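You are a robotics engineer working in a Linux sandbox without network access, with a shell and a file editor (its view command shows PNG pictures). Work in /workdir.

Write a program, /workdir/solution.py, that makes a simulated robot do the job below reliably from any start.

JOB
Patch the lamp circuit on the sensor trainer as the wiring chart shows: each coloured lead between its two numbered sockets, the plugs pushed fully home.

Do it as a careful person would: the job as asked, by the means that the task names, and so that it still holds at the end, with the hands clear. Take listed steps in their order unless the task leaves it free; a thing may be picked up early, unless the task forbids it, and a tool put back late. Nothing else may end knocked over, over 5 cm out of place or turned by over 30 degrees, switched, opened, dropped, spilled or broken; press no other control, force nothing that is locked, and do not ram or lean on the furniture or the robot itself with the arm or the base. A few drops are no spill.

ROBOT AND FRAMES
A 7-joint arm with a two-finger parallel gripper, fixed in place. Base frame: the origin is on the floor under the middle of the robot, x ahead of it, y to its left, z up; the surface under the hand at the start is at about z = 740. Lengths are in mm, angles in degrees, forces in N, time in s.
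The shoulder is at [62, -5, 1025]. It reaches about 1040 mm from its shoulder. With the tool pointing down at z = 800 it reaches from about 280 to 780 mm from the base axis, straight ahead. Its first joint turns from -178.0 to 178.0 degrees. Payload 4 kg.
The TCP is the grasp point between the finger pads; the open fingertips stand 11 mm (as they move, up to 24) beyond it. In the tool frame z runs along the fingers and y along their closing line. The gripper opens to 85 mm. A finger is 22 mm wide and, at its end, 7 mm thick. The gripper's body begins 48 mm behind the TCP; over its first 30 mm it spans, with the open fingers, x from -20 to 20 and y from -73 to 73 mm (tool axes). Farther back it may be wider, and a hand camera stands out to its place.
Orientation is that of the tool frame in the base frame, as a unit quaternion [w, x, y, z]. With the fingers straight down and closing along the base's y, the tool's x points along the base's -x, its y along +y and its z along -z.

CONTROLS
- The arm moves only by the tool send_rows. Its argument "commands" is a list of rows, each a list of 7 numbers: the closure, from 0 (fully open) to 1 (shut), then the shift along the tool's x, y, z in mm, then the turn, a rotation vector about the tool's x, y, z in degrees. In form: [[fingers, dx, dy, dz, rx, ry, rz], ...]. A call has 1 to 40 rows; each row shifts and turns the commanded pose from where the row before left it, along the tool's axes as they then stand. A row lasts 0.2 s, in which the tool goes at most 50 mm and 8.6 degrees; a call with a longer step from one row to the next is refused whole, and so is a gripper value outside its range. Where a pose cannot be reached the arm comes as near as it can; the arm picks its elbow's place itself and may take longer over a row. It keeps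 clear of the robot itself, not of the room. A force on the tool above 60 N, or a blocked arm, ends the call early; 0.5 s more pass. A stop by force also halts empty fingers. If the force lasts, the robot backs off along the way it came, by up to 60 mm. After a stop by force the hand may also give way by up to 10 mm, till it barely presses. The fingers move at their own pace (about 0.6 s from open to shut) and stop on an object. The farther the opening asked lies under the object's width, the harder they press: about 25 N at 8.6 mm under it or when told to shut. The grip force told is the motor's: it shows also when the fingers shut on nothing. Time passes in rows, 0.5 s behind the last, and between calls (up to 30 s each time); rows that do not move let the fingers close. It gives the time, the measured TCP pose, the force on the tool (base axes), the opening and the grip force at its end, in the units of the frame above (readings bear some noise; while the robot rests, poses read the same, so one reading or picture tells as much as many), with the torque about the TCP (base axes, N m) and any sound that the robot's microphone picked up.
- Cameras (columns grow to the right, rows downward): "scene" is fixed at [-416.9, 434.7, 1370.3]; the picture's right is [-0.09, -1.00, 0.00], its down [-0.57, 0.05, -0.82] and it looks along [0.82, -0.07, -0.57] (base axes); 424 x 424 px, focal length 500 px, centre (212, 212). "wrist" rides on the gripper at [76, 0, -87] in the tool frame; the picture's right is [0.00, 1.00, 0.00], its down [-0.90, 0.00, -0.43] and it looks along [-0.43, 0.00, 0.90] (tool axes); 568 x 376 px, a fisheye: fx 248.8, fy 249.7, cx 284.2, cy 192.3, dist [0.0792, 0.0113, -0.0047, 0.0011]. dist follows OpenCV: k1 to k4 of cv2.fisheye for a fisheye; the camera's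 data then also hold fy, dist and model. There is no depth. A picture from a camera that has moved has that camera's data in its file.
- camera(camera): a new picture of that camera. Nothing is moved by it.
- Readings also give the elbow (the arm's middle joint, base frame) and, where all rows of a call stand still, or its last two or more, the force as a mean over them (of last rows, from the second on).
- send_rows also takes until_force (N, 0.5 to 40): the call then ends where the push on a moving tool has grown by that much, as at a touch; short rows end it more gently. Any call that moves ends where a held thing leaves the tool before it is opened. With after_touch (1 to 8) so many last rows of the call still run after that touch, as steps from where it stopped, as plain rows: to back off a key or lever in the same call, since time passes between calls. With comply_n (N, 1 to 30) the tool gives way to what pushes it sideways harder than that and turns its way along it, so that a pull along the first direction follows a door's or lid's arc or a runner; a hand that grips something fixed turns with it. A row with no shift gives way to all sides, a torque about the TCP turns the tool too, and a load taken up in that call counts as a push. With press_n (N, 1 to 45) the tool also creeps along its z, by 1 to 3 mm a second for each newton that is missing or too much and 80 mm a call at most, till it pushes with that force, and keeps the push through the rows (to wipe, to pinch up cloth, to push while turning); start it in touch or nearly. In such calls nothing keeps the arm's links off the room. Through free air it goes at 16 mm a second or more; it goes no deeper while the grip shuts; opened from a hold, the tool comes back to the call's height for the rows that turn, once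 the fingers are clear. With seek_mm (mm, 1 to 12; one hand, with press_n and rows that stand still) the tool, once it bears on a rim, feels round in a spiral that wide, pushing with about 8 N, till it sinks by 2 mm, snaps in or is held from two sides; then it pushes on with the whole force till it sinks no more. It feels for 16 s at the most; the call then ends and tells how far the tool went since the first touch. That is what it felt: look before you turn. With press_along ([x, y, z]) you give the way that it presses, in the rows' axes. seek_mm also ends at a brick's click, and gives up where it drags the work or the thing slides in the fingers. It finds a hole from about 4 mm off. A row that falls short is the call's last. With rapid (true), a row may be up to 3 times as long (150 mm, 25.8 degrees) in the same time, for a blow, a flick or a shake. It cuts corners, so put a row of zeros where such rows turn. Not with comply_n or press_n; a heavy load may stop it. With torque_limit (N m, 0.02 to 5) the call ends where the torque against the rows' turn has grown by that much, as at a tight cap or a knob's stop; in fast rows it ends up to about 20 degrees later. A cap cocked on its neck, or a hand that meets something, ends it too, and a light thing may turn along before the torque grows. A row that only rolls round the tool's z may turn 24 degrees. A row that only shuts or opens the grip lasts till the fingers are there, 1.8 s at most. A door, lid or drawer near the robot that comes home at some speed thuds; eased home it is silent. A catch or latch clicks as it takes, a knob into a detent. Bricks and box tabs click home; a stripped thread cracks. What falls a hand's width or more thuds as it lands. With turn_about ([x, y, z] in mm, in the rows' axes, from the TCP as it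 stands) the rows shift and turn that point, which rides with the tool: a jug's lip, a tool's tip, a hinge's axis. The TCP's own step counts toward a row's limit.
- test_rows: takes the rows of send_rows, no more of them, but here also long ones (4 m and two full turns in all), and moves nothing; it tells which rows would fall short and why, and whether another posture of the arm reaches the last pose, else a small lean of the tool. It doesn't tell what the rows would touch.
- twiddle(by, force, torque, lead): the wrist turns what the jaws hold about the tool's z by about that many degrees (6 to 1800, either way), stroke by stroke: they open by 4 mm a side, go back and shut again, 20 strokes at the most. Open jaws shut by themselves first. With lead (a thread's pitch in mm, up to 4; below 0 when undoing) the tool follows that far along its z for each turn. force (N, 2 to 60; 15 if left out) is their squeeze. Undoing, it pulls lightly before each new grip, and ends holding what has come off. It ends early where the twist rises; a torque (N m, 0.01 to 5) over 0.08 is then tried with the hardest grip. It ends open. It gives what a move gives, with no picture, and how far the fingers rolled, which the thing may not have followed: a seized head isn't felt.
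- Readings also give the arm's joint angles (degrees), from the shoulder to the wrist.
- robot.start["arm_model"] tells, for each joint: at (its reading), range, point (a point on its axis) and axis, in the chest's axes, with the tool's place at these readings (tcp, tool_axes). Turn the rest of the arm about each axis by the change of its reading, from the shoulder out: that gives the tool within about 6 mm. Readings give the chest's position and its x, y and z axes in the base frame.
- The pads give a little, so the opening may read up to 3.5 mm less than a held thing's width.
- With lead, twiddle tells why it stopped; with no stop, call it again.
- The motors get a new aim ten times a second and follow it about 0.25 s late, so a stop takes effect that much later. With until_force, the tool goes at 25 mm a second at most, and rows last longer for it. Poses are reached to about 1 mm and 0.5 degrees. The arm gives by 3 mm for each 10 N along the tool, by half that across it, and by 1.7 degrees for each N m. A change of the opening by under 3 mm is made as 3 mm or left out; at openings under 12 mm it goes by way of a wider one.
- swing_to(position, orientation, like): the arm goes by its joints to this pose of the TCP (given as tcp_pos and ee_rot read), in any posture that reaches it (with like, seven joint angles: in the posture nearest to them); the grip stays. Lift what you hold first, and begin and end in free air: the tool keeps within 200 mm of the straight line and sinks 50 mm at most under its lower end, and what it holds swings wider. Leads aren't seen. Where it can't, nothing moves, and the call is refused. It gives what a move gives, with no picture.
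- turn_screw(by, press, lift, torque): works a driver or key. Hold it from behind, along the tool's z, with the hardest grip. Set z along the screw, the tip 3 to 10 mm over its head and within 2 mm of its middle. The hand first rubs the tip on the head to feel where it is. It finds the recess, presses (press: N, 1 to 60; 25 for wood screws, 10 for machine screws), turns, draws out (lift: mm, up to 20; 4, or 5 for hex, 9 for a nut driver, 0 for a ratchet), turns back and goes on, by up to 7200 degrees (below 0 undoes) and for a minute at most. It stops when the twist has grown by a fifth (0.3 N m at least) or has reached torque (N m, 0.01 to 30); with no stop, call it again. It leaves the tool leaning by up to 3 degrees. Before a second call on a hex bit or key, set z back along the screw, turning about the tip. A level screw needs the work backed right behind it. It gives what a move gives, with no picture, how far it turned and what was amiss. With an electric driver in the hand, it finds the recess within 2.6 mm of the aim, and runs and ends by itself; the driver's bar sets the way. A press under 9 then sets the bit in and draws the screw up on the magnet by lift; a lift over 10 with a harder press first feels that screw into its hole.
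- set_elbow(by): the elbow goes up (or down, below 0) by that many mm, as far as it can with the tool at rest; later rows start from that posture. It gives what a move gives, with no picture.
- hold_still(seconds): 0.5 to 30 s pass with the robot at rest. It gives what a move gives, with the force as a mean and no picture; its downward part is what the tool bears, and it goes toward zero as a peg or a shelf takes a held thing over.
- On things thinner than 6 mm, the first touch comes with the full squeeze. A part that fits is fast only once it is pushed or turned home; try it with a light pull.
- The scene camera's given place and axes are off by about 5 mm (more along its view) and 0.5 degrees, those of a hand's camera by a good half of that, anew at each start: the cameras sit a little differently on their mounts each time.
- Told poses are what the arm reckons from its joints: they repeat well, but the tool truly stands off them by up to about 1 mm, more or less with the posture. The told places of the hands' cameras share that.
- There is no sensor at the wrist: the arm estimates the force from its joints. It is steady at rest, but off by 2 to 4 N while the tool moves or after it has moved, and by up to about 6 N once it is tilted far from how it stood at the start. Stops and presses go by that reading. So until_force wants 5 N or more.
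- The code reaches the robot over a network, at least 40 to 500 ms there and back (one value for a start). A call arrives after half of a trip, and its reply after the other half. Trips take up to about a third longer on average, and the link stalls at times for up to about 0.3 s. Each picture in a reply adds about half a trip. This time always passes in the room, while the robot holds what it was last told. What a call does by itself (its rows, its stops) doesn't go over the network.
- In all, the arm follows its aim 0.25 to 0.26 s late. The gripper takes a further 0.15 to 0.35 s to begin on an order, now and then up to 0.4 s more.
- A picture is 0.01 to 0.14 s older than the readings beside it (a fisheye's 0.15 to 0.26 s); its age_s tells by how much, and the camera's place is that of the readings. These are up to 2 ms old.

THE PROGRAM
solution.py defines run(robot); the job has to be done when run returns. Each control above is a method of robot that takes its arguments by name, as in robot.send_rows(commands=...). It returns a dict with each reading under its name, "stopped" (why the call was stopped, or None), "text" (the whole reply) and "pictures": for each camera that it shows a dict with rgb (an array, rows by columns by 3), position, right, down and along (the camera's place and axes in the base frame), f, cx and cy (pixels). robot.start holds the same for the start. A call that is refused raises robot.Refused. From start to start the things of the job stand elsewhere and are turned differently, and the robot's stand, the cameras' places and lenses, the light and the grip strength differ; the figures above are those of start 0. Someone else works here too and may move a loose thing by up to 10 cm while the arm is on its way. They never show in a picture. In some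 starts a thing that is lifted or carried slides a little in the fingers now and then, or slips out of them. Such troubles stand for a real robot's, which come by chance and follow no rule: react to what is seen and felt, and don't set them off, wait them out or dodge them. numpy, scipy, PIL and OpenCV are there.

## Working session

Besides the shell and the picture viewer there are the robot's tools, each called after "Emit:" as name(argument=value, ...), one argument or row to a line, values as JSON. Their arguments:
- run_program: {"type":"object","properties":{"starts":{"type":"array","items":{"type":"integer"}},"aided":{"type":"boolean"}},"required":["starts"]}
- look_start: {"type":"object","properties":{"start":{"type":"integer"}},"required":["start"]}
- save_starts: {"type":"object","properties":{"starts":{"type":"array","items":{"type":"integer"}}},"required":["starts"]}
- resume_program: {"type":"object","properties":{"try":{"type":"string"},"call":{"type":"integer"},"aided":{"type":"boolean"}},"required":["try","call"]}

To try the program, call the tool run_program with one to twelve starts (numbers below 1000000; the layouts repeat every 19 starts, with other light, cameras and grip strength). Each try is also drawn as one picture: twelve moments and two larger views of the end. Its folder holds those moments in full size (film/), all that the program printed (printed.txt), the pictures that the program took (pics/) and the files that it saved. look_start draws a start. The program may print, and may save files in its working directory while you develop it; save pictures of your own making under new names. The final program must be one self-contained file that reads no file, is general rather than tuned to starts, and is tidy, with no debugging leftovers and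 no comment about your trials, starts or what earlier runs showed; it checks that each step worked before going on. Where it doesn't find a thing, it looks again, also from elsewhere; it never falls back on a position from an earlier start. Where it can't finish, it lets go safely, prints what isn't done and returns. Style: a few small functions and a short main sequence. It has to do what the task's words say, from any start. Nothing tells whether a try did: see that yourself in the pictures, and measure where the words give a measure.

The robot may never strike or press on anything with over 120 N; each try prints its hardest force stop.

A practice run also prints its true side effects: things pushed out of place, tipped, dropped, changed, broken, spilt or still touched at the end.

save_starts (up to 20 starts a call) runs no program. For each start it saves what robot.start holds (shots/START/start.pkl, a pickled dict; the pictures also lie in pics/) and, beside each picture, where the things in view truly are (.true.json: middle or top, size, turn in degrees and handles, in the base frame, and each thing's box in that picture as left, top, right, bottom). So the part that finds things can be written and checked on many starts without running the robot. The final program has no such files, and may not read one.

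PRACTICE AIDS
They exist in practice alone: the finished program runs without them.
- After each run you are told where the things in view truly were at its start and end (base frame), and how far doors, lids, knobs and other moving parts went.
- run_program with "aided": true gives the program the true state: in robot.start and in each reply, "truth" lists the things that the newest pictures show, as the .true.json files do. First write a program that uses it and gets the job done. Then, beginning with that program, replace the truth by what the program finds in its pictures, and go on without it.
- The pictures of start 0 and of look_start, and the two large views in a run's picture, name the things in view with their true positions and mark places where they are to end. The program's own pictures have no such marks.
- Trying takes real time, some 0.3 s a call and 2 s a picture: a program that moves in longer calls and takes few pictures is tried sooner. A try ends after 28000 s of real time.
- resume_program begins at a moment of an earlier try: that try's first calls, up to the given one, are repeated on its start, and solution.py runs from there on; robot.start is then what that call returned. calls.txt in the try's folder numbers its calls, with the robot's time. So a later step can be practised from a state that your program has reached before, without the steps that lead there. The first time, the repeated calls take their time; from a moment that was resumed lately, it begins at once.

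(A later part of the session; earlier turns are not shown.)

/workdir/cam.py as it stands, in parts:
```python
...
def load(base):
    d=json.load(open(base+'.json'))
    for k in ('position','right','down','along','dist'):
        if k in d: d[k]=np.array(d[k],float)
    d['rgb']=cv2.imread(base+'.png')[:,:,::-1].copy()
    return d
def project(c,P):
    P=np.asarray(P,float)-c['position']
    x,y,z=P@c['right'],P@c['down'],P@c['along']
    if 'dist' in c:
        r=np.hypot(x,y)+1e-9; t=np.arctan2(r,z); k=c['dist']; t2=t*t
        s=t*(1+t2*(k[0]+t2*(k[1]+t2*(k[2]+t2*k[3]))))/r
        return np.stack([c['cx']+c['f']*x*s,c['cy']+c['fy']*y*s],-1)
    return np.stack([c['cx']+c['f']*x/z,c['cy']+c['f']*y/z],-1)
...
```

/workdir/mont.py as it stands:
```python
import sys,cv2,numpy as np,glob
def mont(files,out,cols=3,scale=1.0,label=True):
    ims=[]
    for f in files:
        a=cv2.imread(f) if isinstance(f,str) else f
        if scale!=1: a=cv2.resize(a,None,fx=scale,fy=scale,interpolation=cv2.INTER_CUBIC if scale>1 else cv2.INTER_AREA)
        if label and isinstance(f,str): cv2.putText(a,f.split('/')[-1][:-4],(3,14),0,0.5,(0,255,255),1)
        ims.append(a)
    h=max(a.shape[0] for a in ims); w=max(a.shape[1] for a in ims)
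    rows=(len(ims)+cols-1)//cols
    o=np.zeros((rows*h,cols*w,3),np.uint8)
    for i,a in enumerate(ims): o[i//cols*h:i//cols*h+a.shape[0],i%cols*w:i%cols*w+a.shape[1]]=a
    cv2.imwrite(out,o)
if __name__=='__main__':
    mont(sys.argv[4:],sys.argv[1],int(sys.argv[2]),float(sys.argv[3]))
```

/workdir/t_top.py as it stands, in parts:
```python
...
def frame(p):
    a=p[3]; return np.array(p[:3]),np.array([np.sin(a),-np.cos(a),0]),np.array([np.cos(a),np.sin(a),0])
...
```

View /workdir/v/z.png

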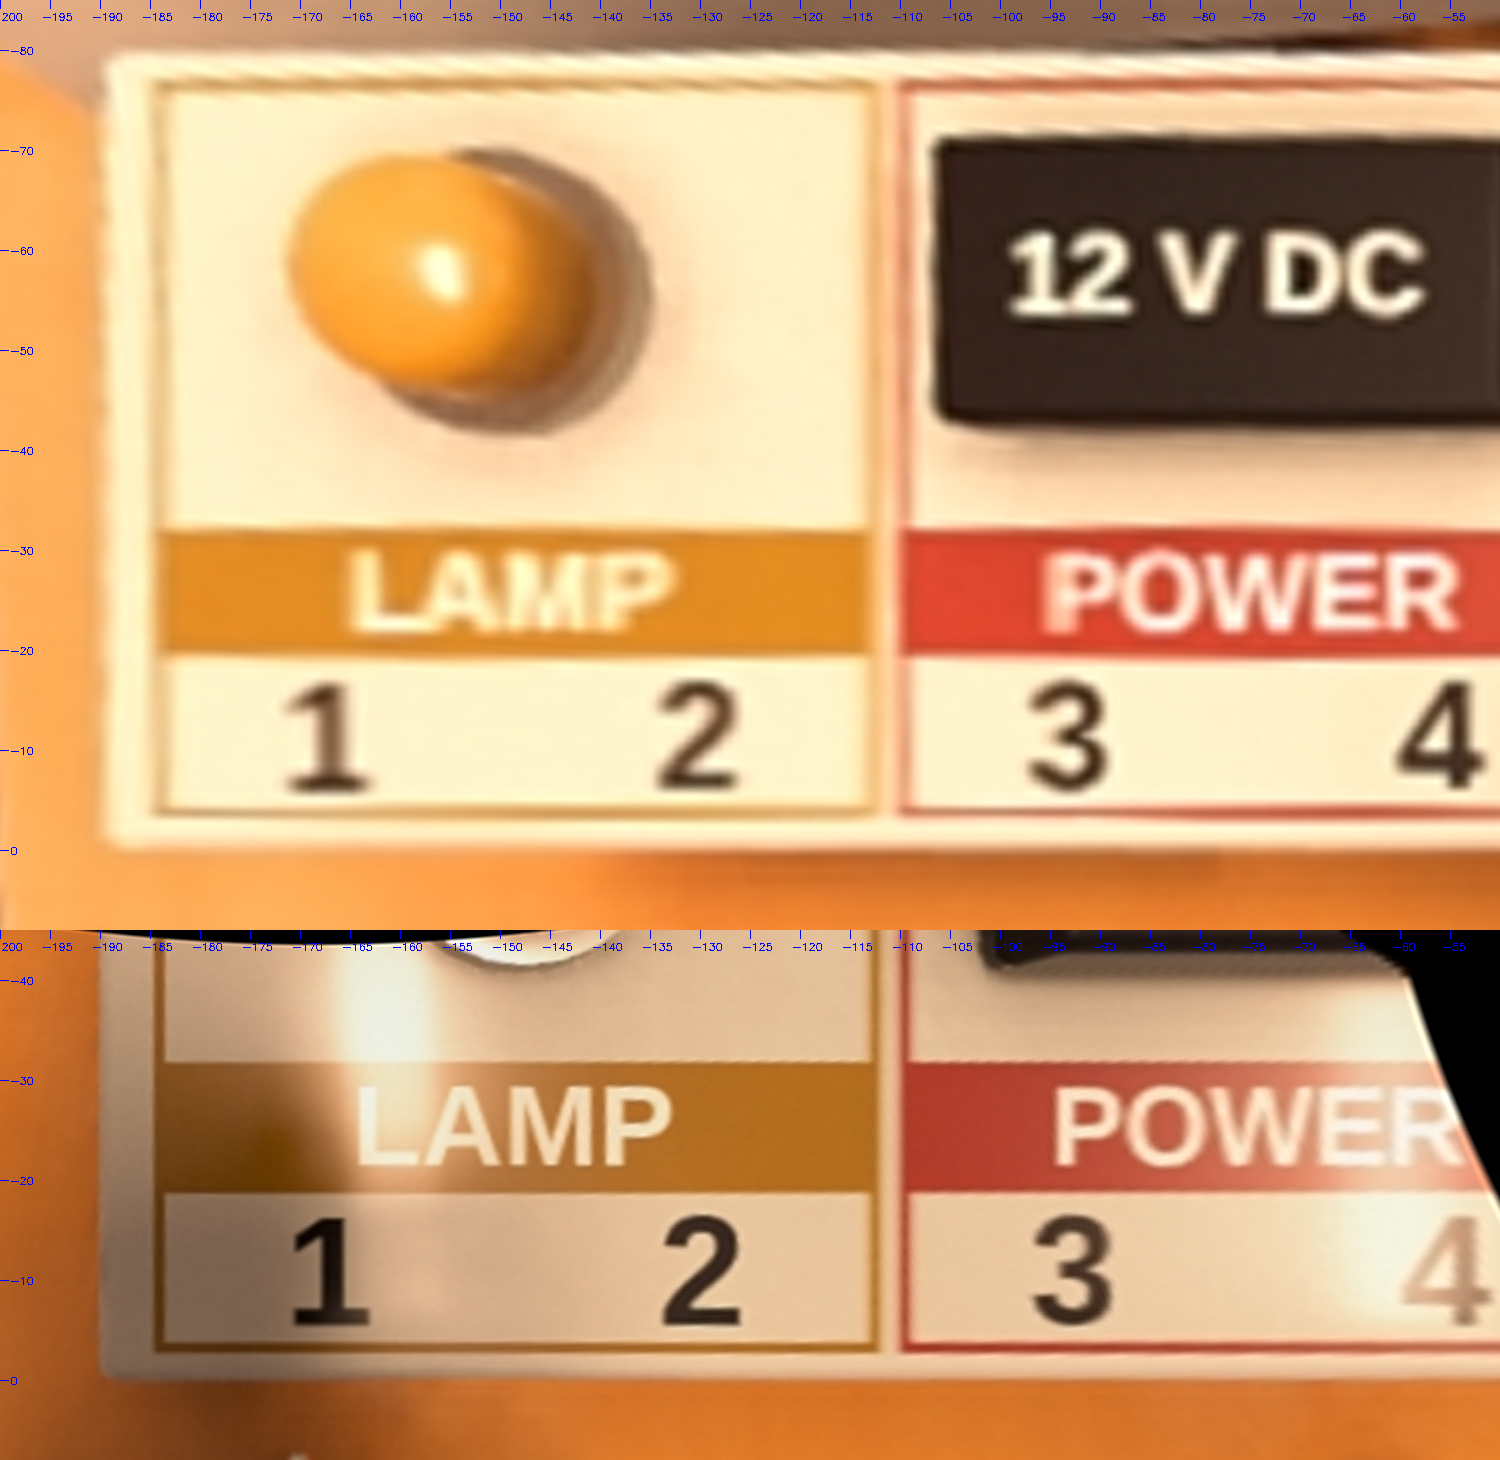

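View /workdir/v/z2.png

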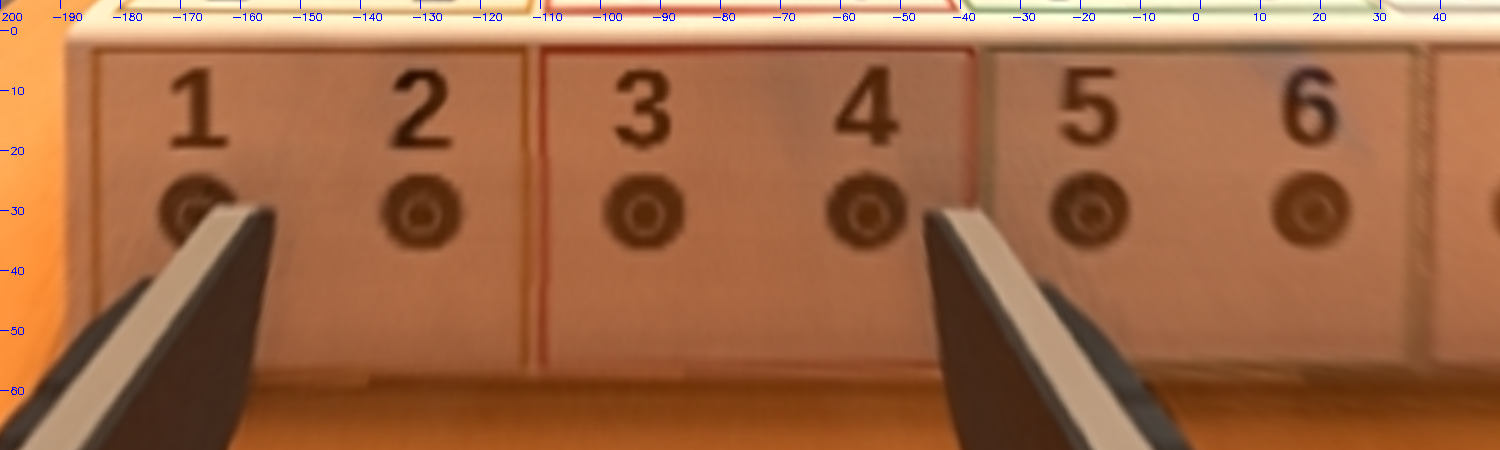

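```bash
cd /workdir; cat > t_col.py <<'EOF'
from cam import *
from mont import mont
import glob,sys
def classes(rgb):
    f=cv2.GaussianBlur(rgb.astype(np.float32),(0,0),0.6)+6
    r,g,b=np.log(f).transpose(2,0,1)
    return r-g,b-g,f.max(2)
if __name__=='__main__':
    import matplotlib
EOF
python3 - <<'EOF'
import sys; sys.path.insert(0,'/workdir')
from t_col import *
import json
W=np.full((900,1500,3),255,np.uint8)
cols=dict(red=(0,0,255),green=(0,160,0),blue=(255,0,0),purple=(200,0,200),black=(0,0,0))
def put(a,b,v,col):
    for x,y,z in zip(a,b,v):
        cv2.circle(W,(int(250+x*300),int(400-y*300)),1,col,-1)
        cv2.circle(W,(int(850+z*2.4),int(400-y*300)),1,col,-1)
items=[(f'shots/{i}/pics/000_wrist',f'shots/{i}/pics/000_wrist.true.json') for i in range(19)]
tab=[];pl=[]
for base,tj in items:
    c=load(base); a,b,v=classes(c['rgb']); T=json.load(open(tj))['things']
    ps=[t for t in T if t['name'].endswith('plug')]
    for t in ps:
        uv=project(c,np.array(t['centre'])+[0,0,3]); x,y=np.round(uv).astype(int)
        if not(8<x<560 and 8<y<215): continue
        k=t['name'].split()[0]
        A,B,V=[m[y-4:y+5,x-4:x+5].ravel() for m in(a,b,v)]
        s={'red':A+B,'green':-A,'blue':B-A,'purple':A+B,'black':-V}[k]; i=np.argsort(-s)[:6]
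        pl.append((A[i],B[i],V[i],cols[k]))
        P=np.array([*t['centre'][:2],740])+np.c_[np.random.uniform(-40,40,(60,2)),np.zeros(60)]
        q=np.round(project(c,P)).astype(int); q=q[(q[:,0]>8)&(q[:,0]<560)&(q[:,1]>0)&(q[:,1]<215)]
        tab.append((a[q[:,1],q[:,0]],b[q[:,1],q[:,0]],v[q[:,1],q[:,0]],(0,190,255)))
for f in ['003_start0/pics/073','003_start0/pics/040','003_start0/pics/012']:
    c=load('runs/'+f+'_wrist'); a,b,v=classes(c['rgb']); y=np.random.randint(110,205,800); x=np.random.randint(200,370,800)
    tab.append((a[y,x],b[y,x],v[y,x],(200,200,0)))
for t in tab+pl: put(*t)
for x in np.arange(-.5,1.6,.5): cv2.putText(W,str(x),(int(250+x*300),890),0,.5,(0,0,0))
for y in np.arange(-1.5,1.1,.25): cv2.putText(W,str(y),(0,int(400-y*300)),0,.5,(0,0,0))
for z in range(0,260,50): cv2.putText(W,str(z),(int(850+z*2.4),890),0,.5,(0,0,0))
cv2.imwrite('v/z.png',W)
EOF
```

```text
(no output)
```

View /workdir/v/z.png

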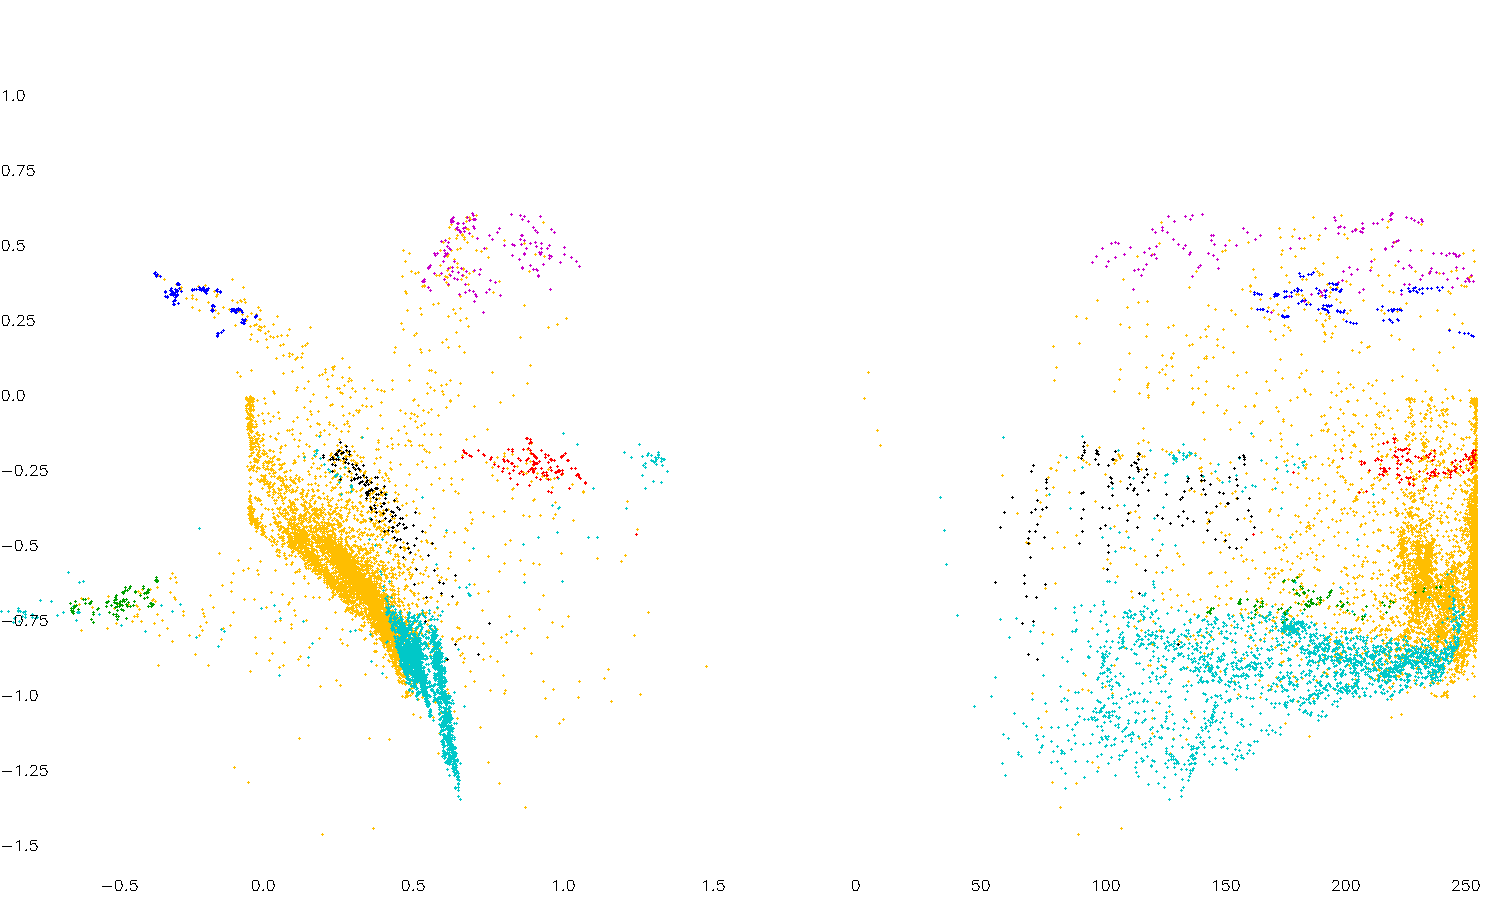

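```bash
cd /workdir; cat > core.py <<'EOF'
from dataclasses import dataclass

import cv2
import numpy as np
from scipy.optimize import least_squares
from scipy.spatial.transform import Rotation

UP = np.array([0.0, 0.0, 1.0])
COLOURS = ("red", "purple", "green", "black", "blue")

# The trainer (mm). Its frame: origin at the middle of the top's front edge,
# u to the right along the front, n from the front to the back, z up.
LENGTH, DEPTH, HEIGHT = 380.0, 80.0, 62.0
PITCH, SOCKET_HEIGHT = 37.0, 32.0
STRIP_COLOURS = ((200, 140, 40), (205, 55, 50), (70, 140, 75), (125, 120, 120), (70, 115, 185))
# A plug (mm): half width and half length of its body, length of its pin.
HALF_W, HALF_L, PIN = 5.5, 15.0, 16.0
# The hand (mm).
TABLE_GUESS, FINGERTIP, HALF_FINGER, FULL_GAP = 740.0, 24.0, 11.0, 85.5


def heading(yaw):
    return np.array([np.cos(np.radians(yaw)), np.sin(np.radians(yaw)), 0.0])


def wrap(angle):
    return (angle + 180.0) % 360.0 - 180.0


def turn(vector):
    return Rotation.from_rotvec(vector, degrees=True).as_matrix()


def ramp(x, low, high):
    return np.clip((x - low) / (high - low), 0.0, 1.0)


def lattice(*axes):
    return np.stack(np.meshgrid(*axes, indexing="ij"), -1).reshape(-1, len(axes))


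@dataclass
class Frame:
    """A level frame: x to the right of the heading yaw, y along it, z up."""
    origin: np.ndarray
    yaw: float

    @property
    def axes(self):
        return np.column_stack([heading(self.yaw - 90), heading(self.yaw), UP])

    def world(self, local):
        return self.origin + np.asarray(local, float) @ self.axes.T

    def local(self, point):
        return (np.asarray(point, float) - self.origin) @ self.axes


class View:
    """A picture with its camera; mount corrects the camera's given place (mm) and axes (degrees)."""

    def __init__(self, picture, mount=np.zeros(6)):
        self.picture, self.rgb = picture, picture["rgb"]
        axes = np.column_stack([picture["right"], picture["down"], picture["along"]])
        self.eye = np.asarray(picture["position"], float) + axes @ mount[:3]
        self.axes = axes @ turn(mount[3:])

    def project(self, points):
        pic = self.picture
        x, y, z = np.moveaxis((np.asarray(points, float) - self.eye) @ self.axes, -1, 0)
        if pic.get("model") == "fisheye":
            radius = np.hypot(x, y) + 1e-9
            angle = np.minimum(np.arctan2(radius, z), 1.5)
            scale = angle * np.polyval([*pic["dist"][::-1], 1.0], angle ** 2) / radius
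        else:
            scale = 1.0 / np.maximum(z, 1e-3)
        return np.stack([pic["cx"] + pic["f"] * x * scale,
                         pic["cy"] + pic.get("fy", pic["f"]) * y * scale], -1)

    def sample(self, image, points):
        """The image's values at a two-dimensional array of points in space."""
        return cv2.remap(image, self.project(points).astype(np.float32), None, cv2.INTER_LINEAR)

    def plan(self, image, frame, xs, ys, z=0.0):
        """The image as a plan of a level plane of the frame: columns xs, rows ys."""
        x, y = np.meshgrid(xs, ys)
        return self.sample(image, frame.world(np.stack([x, y, np.full_like(x, z)], -1)))


# ---------------------------------------------------------------- the trainer

def top_print(us, ns):
    """Where the trainer's top is printed with module outlines and name strips."""
    u, n = np.meshgrid(us, ns)
    side = np.abs((u + 5 * PITCH) % (2 * PITCH) - PITCH)
    module = (np.abs(u) < 5 * PITCH) & (side < 36) & (n > 3) & (n < 77)
    blank = (side < 35) & (n > 4) & (n < 76) & ((n < 19) | (n > 32))
    return module & ~blank


def tints(rgb):
    """log(R/G), log(B/G) and log brightness."""
    r, g, b = np.log(rgb.astype(np.float32) + 6).transpose(2, 0, 1)
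    return np.dstack([r - g, b - g, (r + g + b) / 3])


def search_trainer(view, near, span):
    """The trainer's rough frame within span of the point near, by its row of coloured strips."""
    step = 3.0
    us, ns = np.arange(-189, 190, step), np.arange(3, 78, step)
    model = np.full((len(ns), len(us), 3), 230.0, np.float32)
    strips = np.array(STRIP_COLOURS)[np.clip((us + 5 * PITCH) // (2 * PITCH), 0, 4).astype(int)]
    model[(ns > 19) & (ns < 32)] = strips
    model[np.ix_((ns > 42) & (ns < 70), (us > -102) & (us < -46))] = 80
    weights = np.float32([1, 1, 0.4])
    model = cv2.GaussianBlur(tints(model) * weights, (0, 0), 1.0)
    grid = np.arange(-span - 200, span + 200, step)
    plan = tints(view.plan(view.rgb, Frame(near, 90.0), grid, grid)) * weights
    plan += np.random.default_rng(0).normal(0, 0.02, plan.shape).astype(np.float32)
    middle, best = float(-grid[0] / step), (0.0, None)
    for yaw in np.arange(0.0, 360.0, 3.0):
        turned = cv2.warpAffine(plan, cv2.getRotationMatrix2D((middle, middle), yaw - 90, 1), plan.shape[:2],
                                borderMode=cv2.BORDER_REPLICATE)
        _, score, _, (x, y) = cv2.minMaxLoc(cv2.matchTemplate(turned, model, cv2.TM_CCOEFF_NORMED))
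        if score > best[0]:
            best = score, Frame(Frame(near, yaw).world([grid[x] - us[0], grid[y] - ns[0], 0]), yaw)
    return best


def peak(scores):
    """Height and sub-pixel place (column, row) of a score map's peak; None at the map's rim."""
    _, top, _, (x, y) = cv2.minMaxLoc(scores)
    if not (0 < x < scores.shape[1] - 1 and 0 < y < scores.shape[0] - 1):
        return 0.0, None
    before, after = scores[[y, y - 1], [x - 1, x]], scores[[y, y + 1], [x + 1, x]]
    return top, np.array([x, y]) + 0.5 * (before - after) / (before + after - 2 * top - 1e-9)


def trainer_marks(view, trainer, reach):
    """Corners of the print found within reach of where they are expected: rows of u, n, column, row."""
    step, marks = 0.25, []
    grey = view.rgb.astype(np.float32).mean(2)
    size = np.array(grey.shape[::-1])
    for u in (np.arange(6) - 2.5) * 2 * PITCH:
        for n0, n1, half in ((1, 13, 8), (14, 37, 6), (68, 79, 8)):
            u0, u1 = max(u - half, -188), min(u + half, 188)
            corners = view.project(trainer.world(lattice([u0, u1], [n0, n1], [0])))
            if corners.min() < 3 or (corners > size - 4).any():
                continue
            us, ns = np.arange(u0, u1, step) + step / 2, np.arange(n0, n1, step) + step / 2
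            model = cv2.GaussianBlur(np.float32(~top_print(us, ns)), (0, 0), 1.5)
            seen = view.plan(grey, trainer, np.arange(u0 - reach, u1 + reach, step) + step / 2,
                             np.arange(n0 - reach, n1 + reach, step) + step / 2)
            score, place = peak(cv2.matchTemplate(seen, model, cv2.TM_CCOEFF_NORMED))
            if score > 0.62:
                mark = np.array([u, (n0 + n1) / 2])
                marks.append([*mark, *view.project(trainer.world([*(mark + place * step - reach), 0]))])
    return np.array(marks).reshape(-1, 4)


def mark_errors(view, trainer, marks):
    return view.project(trainer.world(np.c_[marks[:, :2], np.zeros(len(marks))])) - marks[:, 2:]


def fit_trainer(view, trainer, height_slack=1.0):
    """The trainer's exact frame from a rough one, or None if its print is not there."""
    height = trainer.origin[2]
    for reach in (10, 3):
        marks = trainer_marks(view, trainer, reach)
        if len(marks) < 4:
            return None

        def errors(x):
            return np.r_[mark_errors(view, Frame(x[:3], x[3]), marks).ravel(), 0.3 * (x[2] - height) / height_slack]

        x = np.r_[trainer.origin, trainer.yaw]
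        for scale in (3.0, 0.6):
            x = least_squares(errors, x, loss="cauchy", f_scale=scale).x
        trainer = Frame(x[:3], x[3])
    good = marks[np.hypot(*mark_errors(view, trainer, marks).T) < 1.5]
    return trainer if len(good) >= 4 and np.ptp(good[:, 0]) > PITCH else None


def locate_trainer(view, rough, height_slack=1.0):
    """The trainer's frame in a hand camera's view, also if it has been moved; None if unseen."""
    trainer = fit_trainer(view, rough, height_slack)
    if trainer is None:
        score, found = search_trainer(view, rough.origin, 150)
        trainer = fit_trainer(view, found, height_slack) if score > 0.5 else None
    return trainer


def fit_mount(pictures, frames):
    """The hand camera's mount and the trainer's frame that agree with all pictures, and the error (px)."""
    marks = [trainer_marks(View(p), f, 3) for p, f in zip(pictures, frames)]

    def errors(x):
        return [mark_errors(View(p, x[4:]), Frame(x[:3], x[3]), m) for p, m in zip(pictures, marks)]

    def cost(x):
        return np.r_[np.concatenate(errors(x)).ravel(), x[4:7] / 6, x[7:] / 0.6]

    x = np.r_[frames[-1].origin, frames[-1].yaw, np.zeros(6)]
    for scale in (5.0, 0.6):
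        x = least_squares(cost, x, loss="soft_l1", f_scale=scale).x
    return x[4:], Frame(x[:3], x[3]), max(np.median(np.hypot(*e.T)) for e in errors(x))


# ------------------------------------------------------------------ the leads

def colour_maps(rgb):
    """How much each pixel looks like each lead, 0 to 1, in the order of COLOURS."""
    smooth = cv2.GaussianBlur(rgb.astype(np.float32), (0, 0), 0.6)
    a, b, _ = tints(smooth).transpose(2, 0, 1)
    light = smooth.max(2)
    around = cv2.morphologyEx(light, cv2.MORPH_CLOSE, cv2.getStructuringElement(cv2.MORPH_ELLIPSE, (41, 41)))
    red = ramp(a + 0.6 * b, 0.2, 0.5) * ramp(a, 0.4, 0.6) * ramp(b, 0.12, -0.05)
    purple = ramp(b, -0.12, 0.12) * ramp(a, 0.25, 0.45)
    green = ramp(a + 0.3 * b, -0.12, -0.32) * ramp(b, -0.2, -0.35) * ramp(light, 245, 225)
    blue = ramp(b - a, -0.25, 0.15) * ramp(a, 0.35, 0.2) * ramp(b, -0.12, 0.08) * ramp(smooth.min(2), 235, 205)
    black = ramp(light / (around + 1), 0.75, 0.5) * ramp(b, -0.8, -0.55) * ramp(np.maximum(a, -a * 3), 0.75, 0.55)
    others = np.maximum.reduce([red, purple, green, blue])
    return np.dstack([red, purple, green, black * (1 - others), blue]).astype(np.float32)
EOF
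cat > t_find.py <<'EOF'
import pickle,json,time
from core import *
from mont import mont
ims=[]; TR={}
for i in range(19):
    d=pickle.load(open(f'shots/{i}/start.pkl','rb'))
    T=json.load(open(f'shots/{i}/pics/000_scene.true.json'))['things']+json.load(open(f'shots/{i}/pics/000_wrist.true.json'))['things']
    tr=[x for x in T if x['name']=='sensor trainer']
    v=View(d['pictures']['scene']); t=time.time()
    near=v.eye+v.axes[:,2]*(802-v.eye[2])/v.axes[2,2]; 
    s,f=search_trainer(v,np.array([400,400,802.]),450)
    w=View(d['pictures']['wrist']); f2=locate_trainer(w,f,5)
    print(i,round(s,2),f.world([0,40,0]).round(),f.yaw-90,(tr[0]['centre'],tr[0]['yaw']) if tr else None,round(time.time()-t,1),None if f2 is None else (f2.world([0,40,0]).round(),round(f2.yaw-90,1)))
    TR[i]=f
    ims.append(v.plan(v.rgb,f,np.arange(-420,420,2.),np.arange(300,-330,-2.),-62)[:,:,::-1].copy())
    for x in(-190,190): cv2.line(ims[-1],(210+x//2,150),(210+x//2,110),(255,255,0))
pickle.dump(TR,open('v/tr.pkl','wb'))
mont(ims,'v/z.png',4)
EOF
python3 t_find.py
```

```text
0 0.47 [386. 463. 802.] -48.0 ([378.0, 461.0, 779.0], -47.0) 3.7 (array([373., 460., 805.]), np.float64(-47.5))
1 0.47 [457. 591. 802.] -48.0 None 6.1 None
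2 0.48 [626. 368. 802.] -48.0 ([606.0, 368.0, 779.0], -50.0) 6.6 (array([605., 368., 805.]), np.float64(-49.4))
3 0.51 [991. 324. 802.] 45.0 None 6.5 None
4 0.5 [451. 557. 802.] -48.0 None 5.5 None
5 0.43 [ 715. -126.  802.] 222.0 ([483.0, 537.0, 779.0], -47.0) 4.7 None
6 0.42 [478. 692. 802.] 135.0 None 6.4 None
7 0.41 [536. 232. 802.] -42.0 None 6.1 None
8 0.45 [-39. 552. 802.] 135.0 ([499.0, 575.0, 779.0], -50.0) 4.3 None
9 0.5 [436. 413. 802.] -45.0 ([439.0, 416.0, 779.0], -45.0) 3.4 (array([437., 414., 802.]), np.float64(-45.3))
10 0.46 [1003.  424.  802.] -39.0 None 5.0 None
11 0.55 [452. 550. 802.] -42.0 ([409.0, 509.0, 779.0], -39.0) 6.5 (array([410., 511., 800.]), np.float64(-38.8))
12 0.43 [913. 313. 802.] 45.0 None 6.5 None
13 0.53 [604. 449. 802.] -45.0 ([594.0, 440.0, 779.0], -44.0) 6.3 (array([593., 438., 804.]), np.float64(-44.5))
14 0.42 [1048.  364.  802.] 45.0 None 5.6 None
15 0.4 [836.  84. 802.] 45.0 ([430.0, 535.0, 779.0], -50.0) 6.4 None
16 0.5 [578. 500. 802.] -45.0 None 5.6 (array([572., 489., 801.]), np.float64(-45.7))
17 0.41 [594. 357. 802.] -39.0 ([564.0, 354.0, 779.0], -39.0) 5.2 (array([566., 357., 800.]), np.float64(-38.8))
18 0.52 [505. 493. 802.] -48.0 None 4.8 (array([506., 490., 802.]), np.float64(-46.9))
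```

View /workdir/v/z.png

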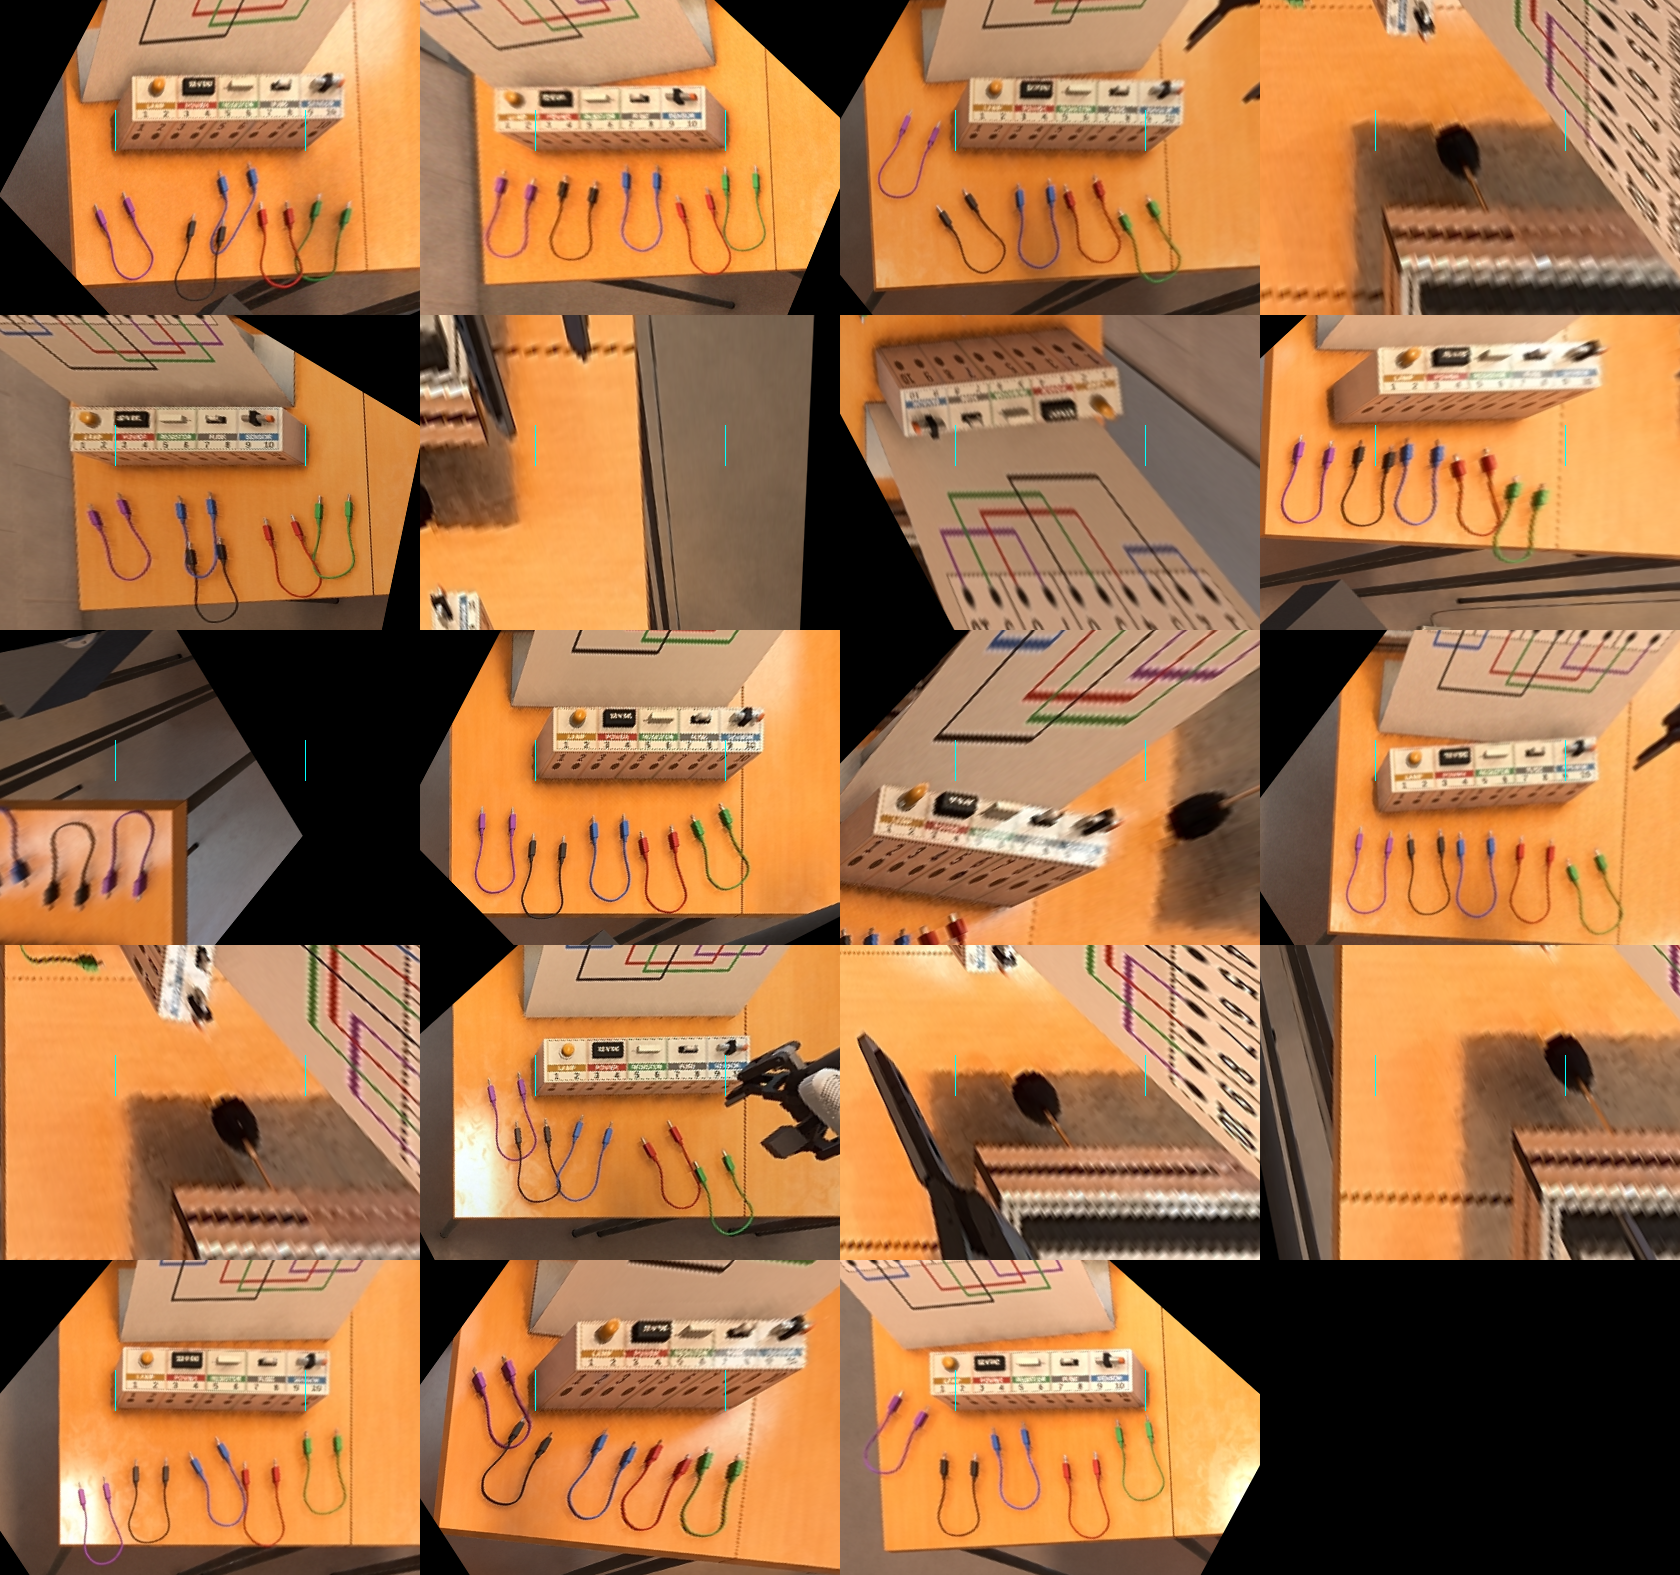

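```bash
cd /workdir; cat > t_find2.py <<'EOF'
import pickle,json,time,sys
from core import *
from mont import mont
def search(view,near,span,n0,n1,w,hp,blur,dil,noise):
    step=4.0
    us, ns = np.arange(-188, 189, step), np.arange(n0, n1, step)
    model = np.full((len(ns), len(us), 3), 230.0, np.float32)
    strips = np.array(STRIP_COLOURS)[np.clip((us + 5 * PITCH) // (2 * PITCH), 0, 4).astype(int)]
    model[(ns > 19) & (ns < 32)] = strips*dil+230*(1-dil)
    weights = np.float32([1, 1, w])
    def H(a): return a-cv2.blur(a,(1,hp)) if hp else a
    model = H(tints(cv2.GaussianBlur(model, (0, 0), blur)) * weights)
    grid = np.arange(-span - 200, span + 200, step)
    plan = tints(view.plan(view.rgb, Frame(near, 90.0), grid, grid)) * weights
    plan += np.random.default_rng(0).normal(0, noise, plan.shape).astype(np.float32)
    middle, res = float(-grid[0] / step), []
    for yaw in np.arange(0.0, 360.0, 3.0):
        turned = cv2.warpAffine(plan, cv2.getRotationMatrix2D((middle, middle), yaw - 90, 1), plan.shape[:2], borderMode=cv2.BORDER_REPLICATE)
        _, score, _, (x, y) = cv2.minMaxLoc(cv2.matchTemplate(H(turned), model, cv2.TM_CCOEFF_NORMED))
        res.append((score, Frame(Frame(near, yaw).world([grid[x] - us[0], grid[y] - ns[0], 0]), yaw)))
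    res.sort(key=lambda r:-r[0]); b=res[0]
    sec=[r for r in res if abs(wrap(r[1].yaw-b[1].yaw))>12 or np.linalg.norm(r[1].origin-b[1].origin)>40][0]
    return b,sec[0]
for par in [(6,44,.3,0,1.,.8,.03),(6,44,.5,9,1.,.8,.03),(6,44,.0,0,1.,.8,.03)]:
    o=[]
    for i in range(19):
        d=pickle.load(open(f'shots/{i}/start.pkl','rb'))
        v=View(d['pictures']['scene'])
        (s,f),s2=search(v,np.array([400,400,802.]),450,*par)
        o.append('%d:%.2f/%.2f(%d,%d,%d)'%(i,s,s2,*f.world([0,40,0])[:2],f.yaw-90))
    print(par,' '.join(o))
EOF
python3 t_find2.py
```

```text
(6, 44, 0.3, 0, 1.0, 0.8, 0.03) 0:0.77/0.52(384,464,-48) 1:0.79/0.54(456,588,-48) 2:0.78/0.52(626,369,-48) 3:0.79/0.59(494,563,-48) 4:0.80/0.49(449,554,-48) 5:0.77/0.52(495,526,-48) 6:0.80/0.60(461,453,-39) 7:0.68/0.53(531,355,-39) 8:0.64/0.57(508,583,-51) 9:0.77/0.53(435,409,-45) 10:0.75/0.62(645,414,-48) 11:0.80/0.55(415,505,-39) 12:0.70/0.59(504,542,-54) 13:0.73/0.51(599,449,-45) 14:0.72/0.49(520,573,-45) 15:0.68/0.52(418,535,-51) 16:0.76/0.46(576,500,-45) 17:0.76/0.54(593,356,-39) 18:0.78/0.49(505,492,-48)
(6, 44, 0.5, 9, 1.0, 0.8, 0.03) 0:0.67/0.54(384,464,-48) 1:0.70/0.54(456,588,-48) 2:0.68/0.55(626,369,-48) 3:0.69/0.58(497,560,-48) 4:0.70/0.44(449,554,-48) 5:0.63/0.49(495,526,-48) 6:0.69/0.52(461,453,-39) 7:0.60/0.51(531,355,-39) 8:0.55/0.51(508,583,-51) 9:0.67/0.49(435,409,-45) 10:0.64/0.56(645,414,-48) 11:0.73/0.43(415,505,-39) 12:0.60/0.54(504,543,-51) 13:0.64/0.44(602,446,-45) 14:0.63/0.50(520,573,-45) 15:0.62/0.56(421,532,-51) 16:0.69/0.55(576,500,-45) 17:0.68/0.54(593,356,-39) 18:0.66/0.58(505,492,-48)
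(6, 44, 0.0, 0, 1.0, 0.8, 0.03) 0:0.79/0.58(384,464,-48) 1:0.81/0.54(456,588,-48) 2:0.80/0.56(626,369,-48) 3:0.81/0.60(494,563,-48) 4:0.82/0.51(449,554,-48) 5:0.79/0.59(495,526,-48) 6:0.82/0.61(461,453,-39) 7:0.72/0.56(531,355,-39) 8:0.67/0.62(508,583,-51) 9:0.79/0.55(435,409,-45) 10:0.77/0.65(645,414,-48) 11:0.82/0.59(415,505,-39) 12:0.72/0.60(504,542,-54) 13:0.80/0.54(599,449,-45) 14:0.74/0.59(520,573,-45) 15:0.70/0.60(418,535,-51) 16:0.77/0.53(576,500,-45) 17:0.78/0.58(593,356,-39) 18:0.80/0.53(505,492,-48)
```

```bash
cd /workdir; python3 - <<'EOF'
s=open('core.py').read()
a=s.index('    step = 3.0\n'); b=s.index('    grid = np.arange(-span')
s=s[:a]+'''    step, white, weights = 4.0, 230.0, np.float32([1, 1, 0.3])
    us, ns = np.arange(-188, 189, step), np.arange(6, 44, step)
    model = np.full((len(ns), len(us), 3), white, np.float32)
    strips = np.array(STRIP_COLOURS)[np.clip((us + 5 * PITCH) // (2 * PITCH), 0, 4).astype(int)]
    model[(ns > 19) & (ns < 32)] = 0.8 * strips + 0.2 * white
    model = tints(cv2.GaussianBlur(model, (0, 0), 1.0)) * weights
'''+s[b:]
s=s.replace("normal(0, 0.02, plan.shape)","normal(0, 0.03, plan.shape)").replace("if score > 0.5 else None","if score > 0.55 else None")
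s+='''

def silhouette(view, frame, low, high):
    """The picture's mask of a box between two corners given in a frame (anything with a world method)."""
    ticks = [np.linspace(a, b, 2 + int((b - a) / 12)) for a, b in zip(low, high)]
    mask = np.zeros(view.rgb.shape[:2], np.uint8)
    long = int(np.argmax([len(t) for t in ticks]))
    for a, b in zip(ticks[long], ticks[long][1:]):
        slab = lattice(*[(a, b) if i == long else t for i, t in enumerate(ticks)])
        cv2.fillConvexPoly(mask, cv2.convexHull(np.int32(view.project(frame.world(slab)).round())), 1)
    return mask > 0


@dataclass
class Plug:
    """A loose plug: the middle of its body and the heading of its pin, in the base frame."""
    colour: str
    middle: np.ndarray
    yaw: float
    score: float

    @property
    def frame(self):
        return Frame(self.middle, self.yaw)


def plug_probes():
    """Points that tell a plug's outline: rows of (along, across) as parts of its half size,
    (along, across) in mm on top of that, and the weight of its own colour there."""
    sides = lattice(np.linspace(-0.75, 0.75, 7), [-1, 1])
    ends = lattice([-1, 1], [-0.55, 0, 0.55])
    groups = [(sides, sides * [0, -1.2], 0.35), (ends, ends * [-1.2, 0], 0.2), (sides * [1, 0.25], 0, 0.2),
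              (ends * 0, lattice([-19, -22, -25], [-1, 1]), 0.25),
              (sides, sides * [0, 1.2], -0.4), (sides, sides * [0, 3.0], -0.3),
              (ends[3:], [1.2, 0], -0.15), (ends[3:] * 0, lattice([21, 25, 29], [0]), -0.15),
              (lattice([-1], [-0.95, 0.95]), [-2.0, 0], -0.12)]
    return np.vstack([np.c_[part, np.broadcast_to(extra, part.shape), np.full(len(part), weight / len(part))]
                      for part, extra, weight in groups])


PROBES = plug_probes()


class Table:
    """A plan of the leads in a view, in the trainer's frame, at the height of a lying plug's axis."""
    STEP, LEFT, FRONT = 0.8, -480.0, -380.0

    def __init__(self, view, trainer, hidden):
        self.trainer, self.z = trainer, HALF_W - HEIGHT
        self.eye = trainer.local(view.eye)
        self.us, self.ns = np.arange(self.LEFT, -self.LEFT, self.STEP), np.arange(self.FRONT, 140, self.STEP)
        maps = colour_maps(view.rgb) * ~hidden[..., None]
        self.leads = {c: view.plan(np.float32(maps[..., i]), trainer, self.us, self.ns, self.z)
                      for i, c in enumerate(COLOURS)}

    def at(self, plan, places):
        """A plan's values at a two-dimensional array of places (u, n)."""
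        return cv2.remap(plan, np.float32((places - [self.LEFT, self.FRONT]) / self.STEP), None, cv2.INTER_LINEAR)

    def others(self, colour):
        return np.maximum.reduce([plan for c, plan in self.leads.items() if c != colour])

    def plug_fit(self, own, others, poses):
        """How well a plug at each pose (u, n, angle) explains the colours; other leads may cover it."""
        slope = (poses[0, :2] - self.eye[:2]) / (self.eye[2] - self.z)
        angle = np.radians(poses[:, 2:])
        along, across = np.c_[np.cos(angle), np.sin(angle)], np.c_[-np.sin(angle), np.cos(angle)]
        s = np.outer(HALF_L + HALF_W * np.abs(along @ slope), PROBES[:, 0]) + PROBES[:, 2]
        t = np.outer(HALF_W + HALF_W * np.abs(across @ slope), PROBES[:, 1]) + PROBES[:, 3]
        places = poses[:, None, :2] + s[..., None] * along[:, None] + t[..., None] * across[:, None]
        return self.at(own, places) @ PROBES[:, 4] + 0.4 * self.at(others, places) @ np.maximum(PROBES[:, 4], 0)

    def plugs(self, colour):
        """The plugs of a colour that lie in view, the surest first."""
        own, others = self.leads[colour], self.others(colour)
        thick = cv2.GaussianBlur(own, (0, 0), 3.0 / self.STEP)
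        seeds = np.argwhere((thick > 0.5) & (thick == cv2.dilate(thick, np.ones((13, 13)))))
        found = []
        for row, column in sorted(seeds, key=lambda s: -thick[tuple(s)])[:40]:
            s, t, angle = lattice(np.arange(-14, 15, 2.0), [-2.0, 0.0, 2.0], np.arange(0, 360, 8.0)).T
            cos, sin = np.cos(np.radians(angle)), np.sin(np.radians(angle))
            poses = np.c_[self.us[column] + s * cos - t * sin, self.ns[row] + s * sin + t * cos, angle]
            for size in (1.0, 0.4, 0.15):
                best = poses[np.argmax(self.plug_fit(own, others, poses))]
                poses = best + size * lattice(*[np.arange(-3.0, 4.0)] * 3) * [0.7, 0.7, 2.5]
            score = float(self.plug_fit(own, others, best[None])[0])
            found.append(Plug(colour, self.trainer.world([*best[:2], self.z]), self.trainer.yaw - 90 + best[2], score))
        kept = []
        for plug in sorted(found, key=lambda p: -p.score):
            if plug.score > 0.3 and not any((np.abs(k.frame.local(plug.middle)[:2]) < [9, 28]).all() for k in kept):
                kept.append(plug)
        return kept
'''
open('core.py','w').write(s)
EOF
cat > t_plug.py <<'EOF'
import pickle,json,time,sys
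from core import *
from cam import load
from mont import mont
COL=dict(red=(255,0,0),green=(0,200,0),blue=(0,80,255),purple=(220,0,220),black=(0,0,0))
def draw(v,T,found,ur=(-400,400),nr=(-300,100)):
    im=v.plan(v.rgb,T.trainer,T.us,T.ns,T.z).copy(); cl=np.full_like(im,255).astype(np.float32)
    for c in COLOURS: cl-=T.leads[c][...,None]*(255-np.array(COL[c]))
    cl=np.clip(cl,0,255).astype(np.uint8)
    txt=[]
    for p in found:
        q=lambda l:np.int32((T.trainer.local(p.frame.world(l))[...,:2]-[T.LEFT,T.FRONT])/T.STEP*16)
        for a in (im,):
            cv2.polylines(a,[q([[-8,-17,0],[8,-17,0],[8,17,0],[0,33,0],[-8,17,0]])],True,COL[p.colour] if p.score>.5 else (0,255,255),1,cv2.LINE_AA,4)
        txt.append((q([10,0,0])//16,p.score))
    o=[]
    for a in(im,cl):
        a=a[::-1].copy()
        for (x,y),s in txt: cv2.putText(a,'%d'%(s*100),(int(x),len(a)-int(y)),0,.4,(0,0,0),1)
        o.append(a[int((140-nr[1])/T.STEP):int((140-nr[0])/T.STEP),int((ur[0]-T.LEFT)/T.STEP):int((ur[1]-T.LEFT)/T.STEP),::-1])
    return np.hstack(o)
if __name__=='__main__':
    m=np.array([2.37,1.13,4.93,-.29,-.05,-.09]); tr=Frame(np.array([348.1,434.8,801.5]),42.59); tr2=Frame(np.array([402,483,801.5])-40*heading(32),32)
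    o=[]
    for f,t in [('002_start0/pics/005',tr),('002_start0/pics/022',tr),('003_start0/pics/040',tr2),('003_start0/pics/069',tr2)]:
        v=View(load('runs/'+f+'_wrist'),m); t0=time.time()
        h=silhouette(v,t,(-190,0,-62),(190,80,0)); 
        T=Table(v,t,h); found=[p for c in COLOURS for p in T.plugs(c)]
        print(round(time.time()-t0,1),[(p.colour,*p.middle[:2].round(1).tolist(),round(wrap(p.yaw-90),1)) for p in found if p.score>.5])
        o.append(draw(v,T,found,(-350,350),(-280,30)))
    cv2.imwrite('v/z.png',np.vstack(o))
EOF
python3 t_plug.py | sed 's/np.float64//g'
```

```text
2.1 [('red', 310.1, 268.8, (-39.9)), ('red', 345.5, 231.3, (-38.9)), ('red', 232.7, 170.3, (177.1)), ('purple', 150.8, 481.0, (-23.9)), ('purple', 97.0, 505.5, (-24.4)), ('green', 420.5, 150.7, (-59.9)), ('green', 394.1, 199.8, (-67.9)), ('blue', 305.7, 371.5, (-33.4)), ('blue', 354.7, 338.8, (-31.9))]
2.1 [('red', 309.0, 268.4, (-38.9)), ('red', 344.0, 230.8, (-40.4)), ('purple', 153.3, 480.1, (-26.9)), ('purple', 99.1, 504.4, (-26.9)), ('green', 391.9, 203.6, (-59.9)), ('green', 419.0, 150.0, (-60.4)), ('black', 198.0, 357.1, (-57.9)), ('black', 229.2, 306.4, (-58.9)), ('black', 254.3, 125.4, (171.1)), ('black', 213.7, 99.8, (-51.9)), ('black', 406.0, -136.3, (-56.4)), ('blue', 306.0, 370.9, (-33.4)), ('blue', 354.7, 337.9, (-33.4))]
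1.5 [('red', 309.2, 268.3, (-39.5)), ('red', 345.1, 230.0, (-38.5)), ('red', 231.5, 172.9, (172.0)), ('red', 244.1, 203.5, (136.5)), ('red', 322.8, 207.0, (131.0)), ('red', 284.4, 237.1, (142.5)), ('red', 317.6, 190.2, (152.0)), ('purple', 140.2, 461.3, (145.5)), ('purple', 129.6, 427.4, (-5.0)), ('purple', 163.5, 481.3, (-72.0)), ('green', 391.0, 202.1, (-61.0)), ('green', 419.3, 149.0, (-62.5)), ('black', 306.7, 201.0, (157.5)), ('black', 143.0, 449.9, (-13.0)), ('black', 230.8, 184.1, (-133.0)), ('black', 268.7, 179.1, (141.5)), ('black', 248.9, 262.4, (-59.5)), ('black', 574.0, 242.1, (-19.0)), ('black', 239.8, 523.0, (-61.5)), ('black', 257.8, 245.4, (-57.5)), ('black', 180.0, 477.4, (3.0)), ('black', 299.0, 136.7, (-31.0)), ('blue', 308.4, 386.7, (-101.0))]
1.3 [('red', 309.3, 485.9, (-36.5)), ('red', 329.6, 272.6, (29.0)), ('red', 240.2, 419.5, (131.0)), ('red', 438.6, -28.0, (58.0)), ('purple', 142.1, 478.4, (127.5)), ('green', 385.6, 191.2, (137.0)), ('green', 414.8, 137.1, (140.0)), ('black', 381.6, 625.5, (-144.0)), ('black', 224.8, 480.8, (-72.0)), ('black', 289.6, 427.6, (-48.0)), ('black', 184.8, 500.3, (13.0)), ('black', 289.0, 394.9, (146.5)), ('black', 25.2, 389.6, (107.0)), ('black', 181.9, 253.1, (-27.0)), ('black', 2.1, 483.7, (91.0)), ('black', 66.3, 337.3, (-91.0)), ('black', 58.3, 516.3, (-102.5)), ('blue', 297.1, 395.2, (62.5)), ('blue', 246.7, 600.8, (-57.5))]
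```

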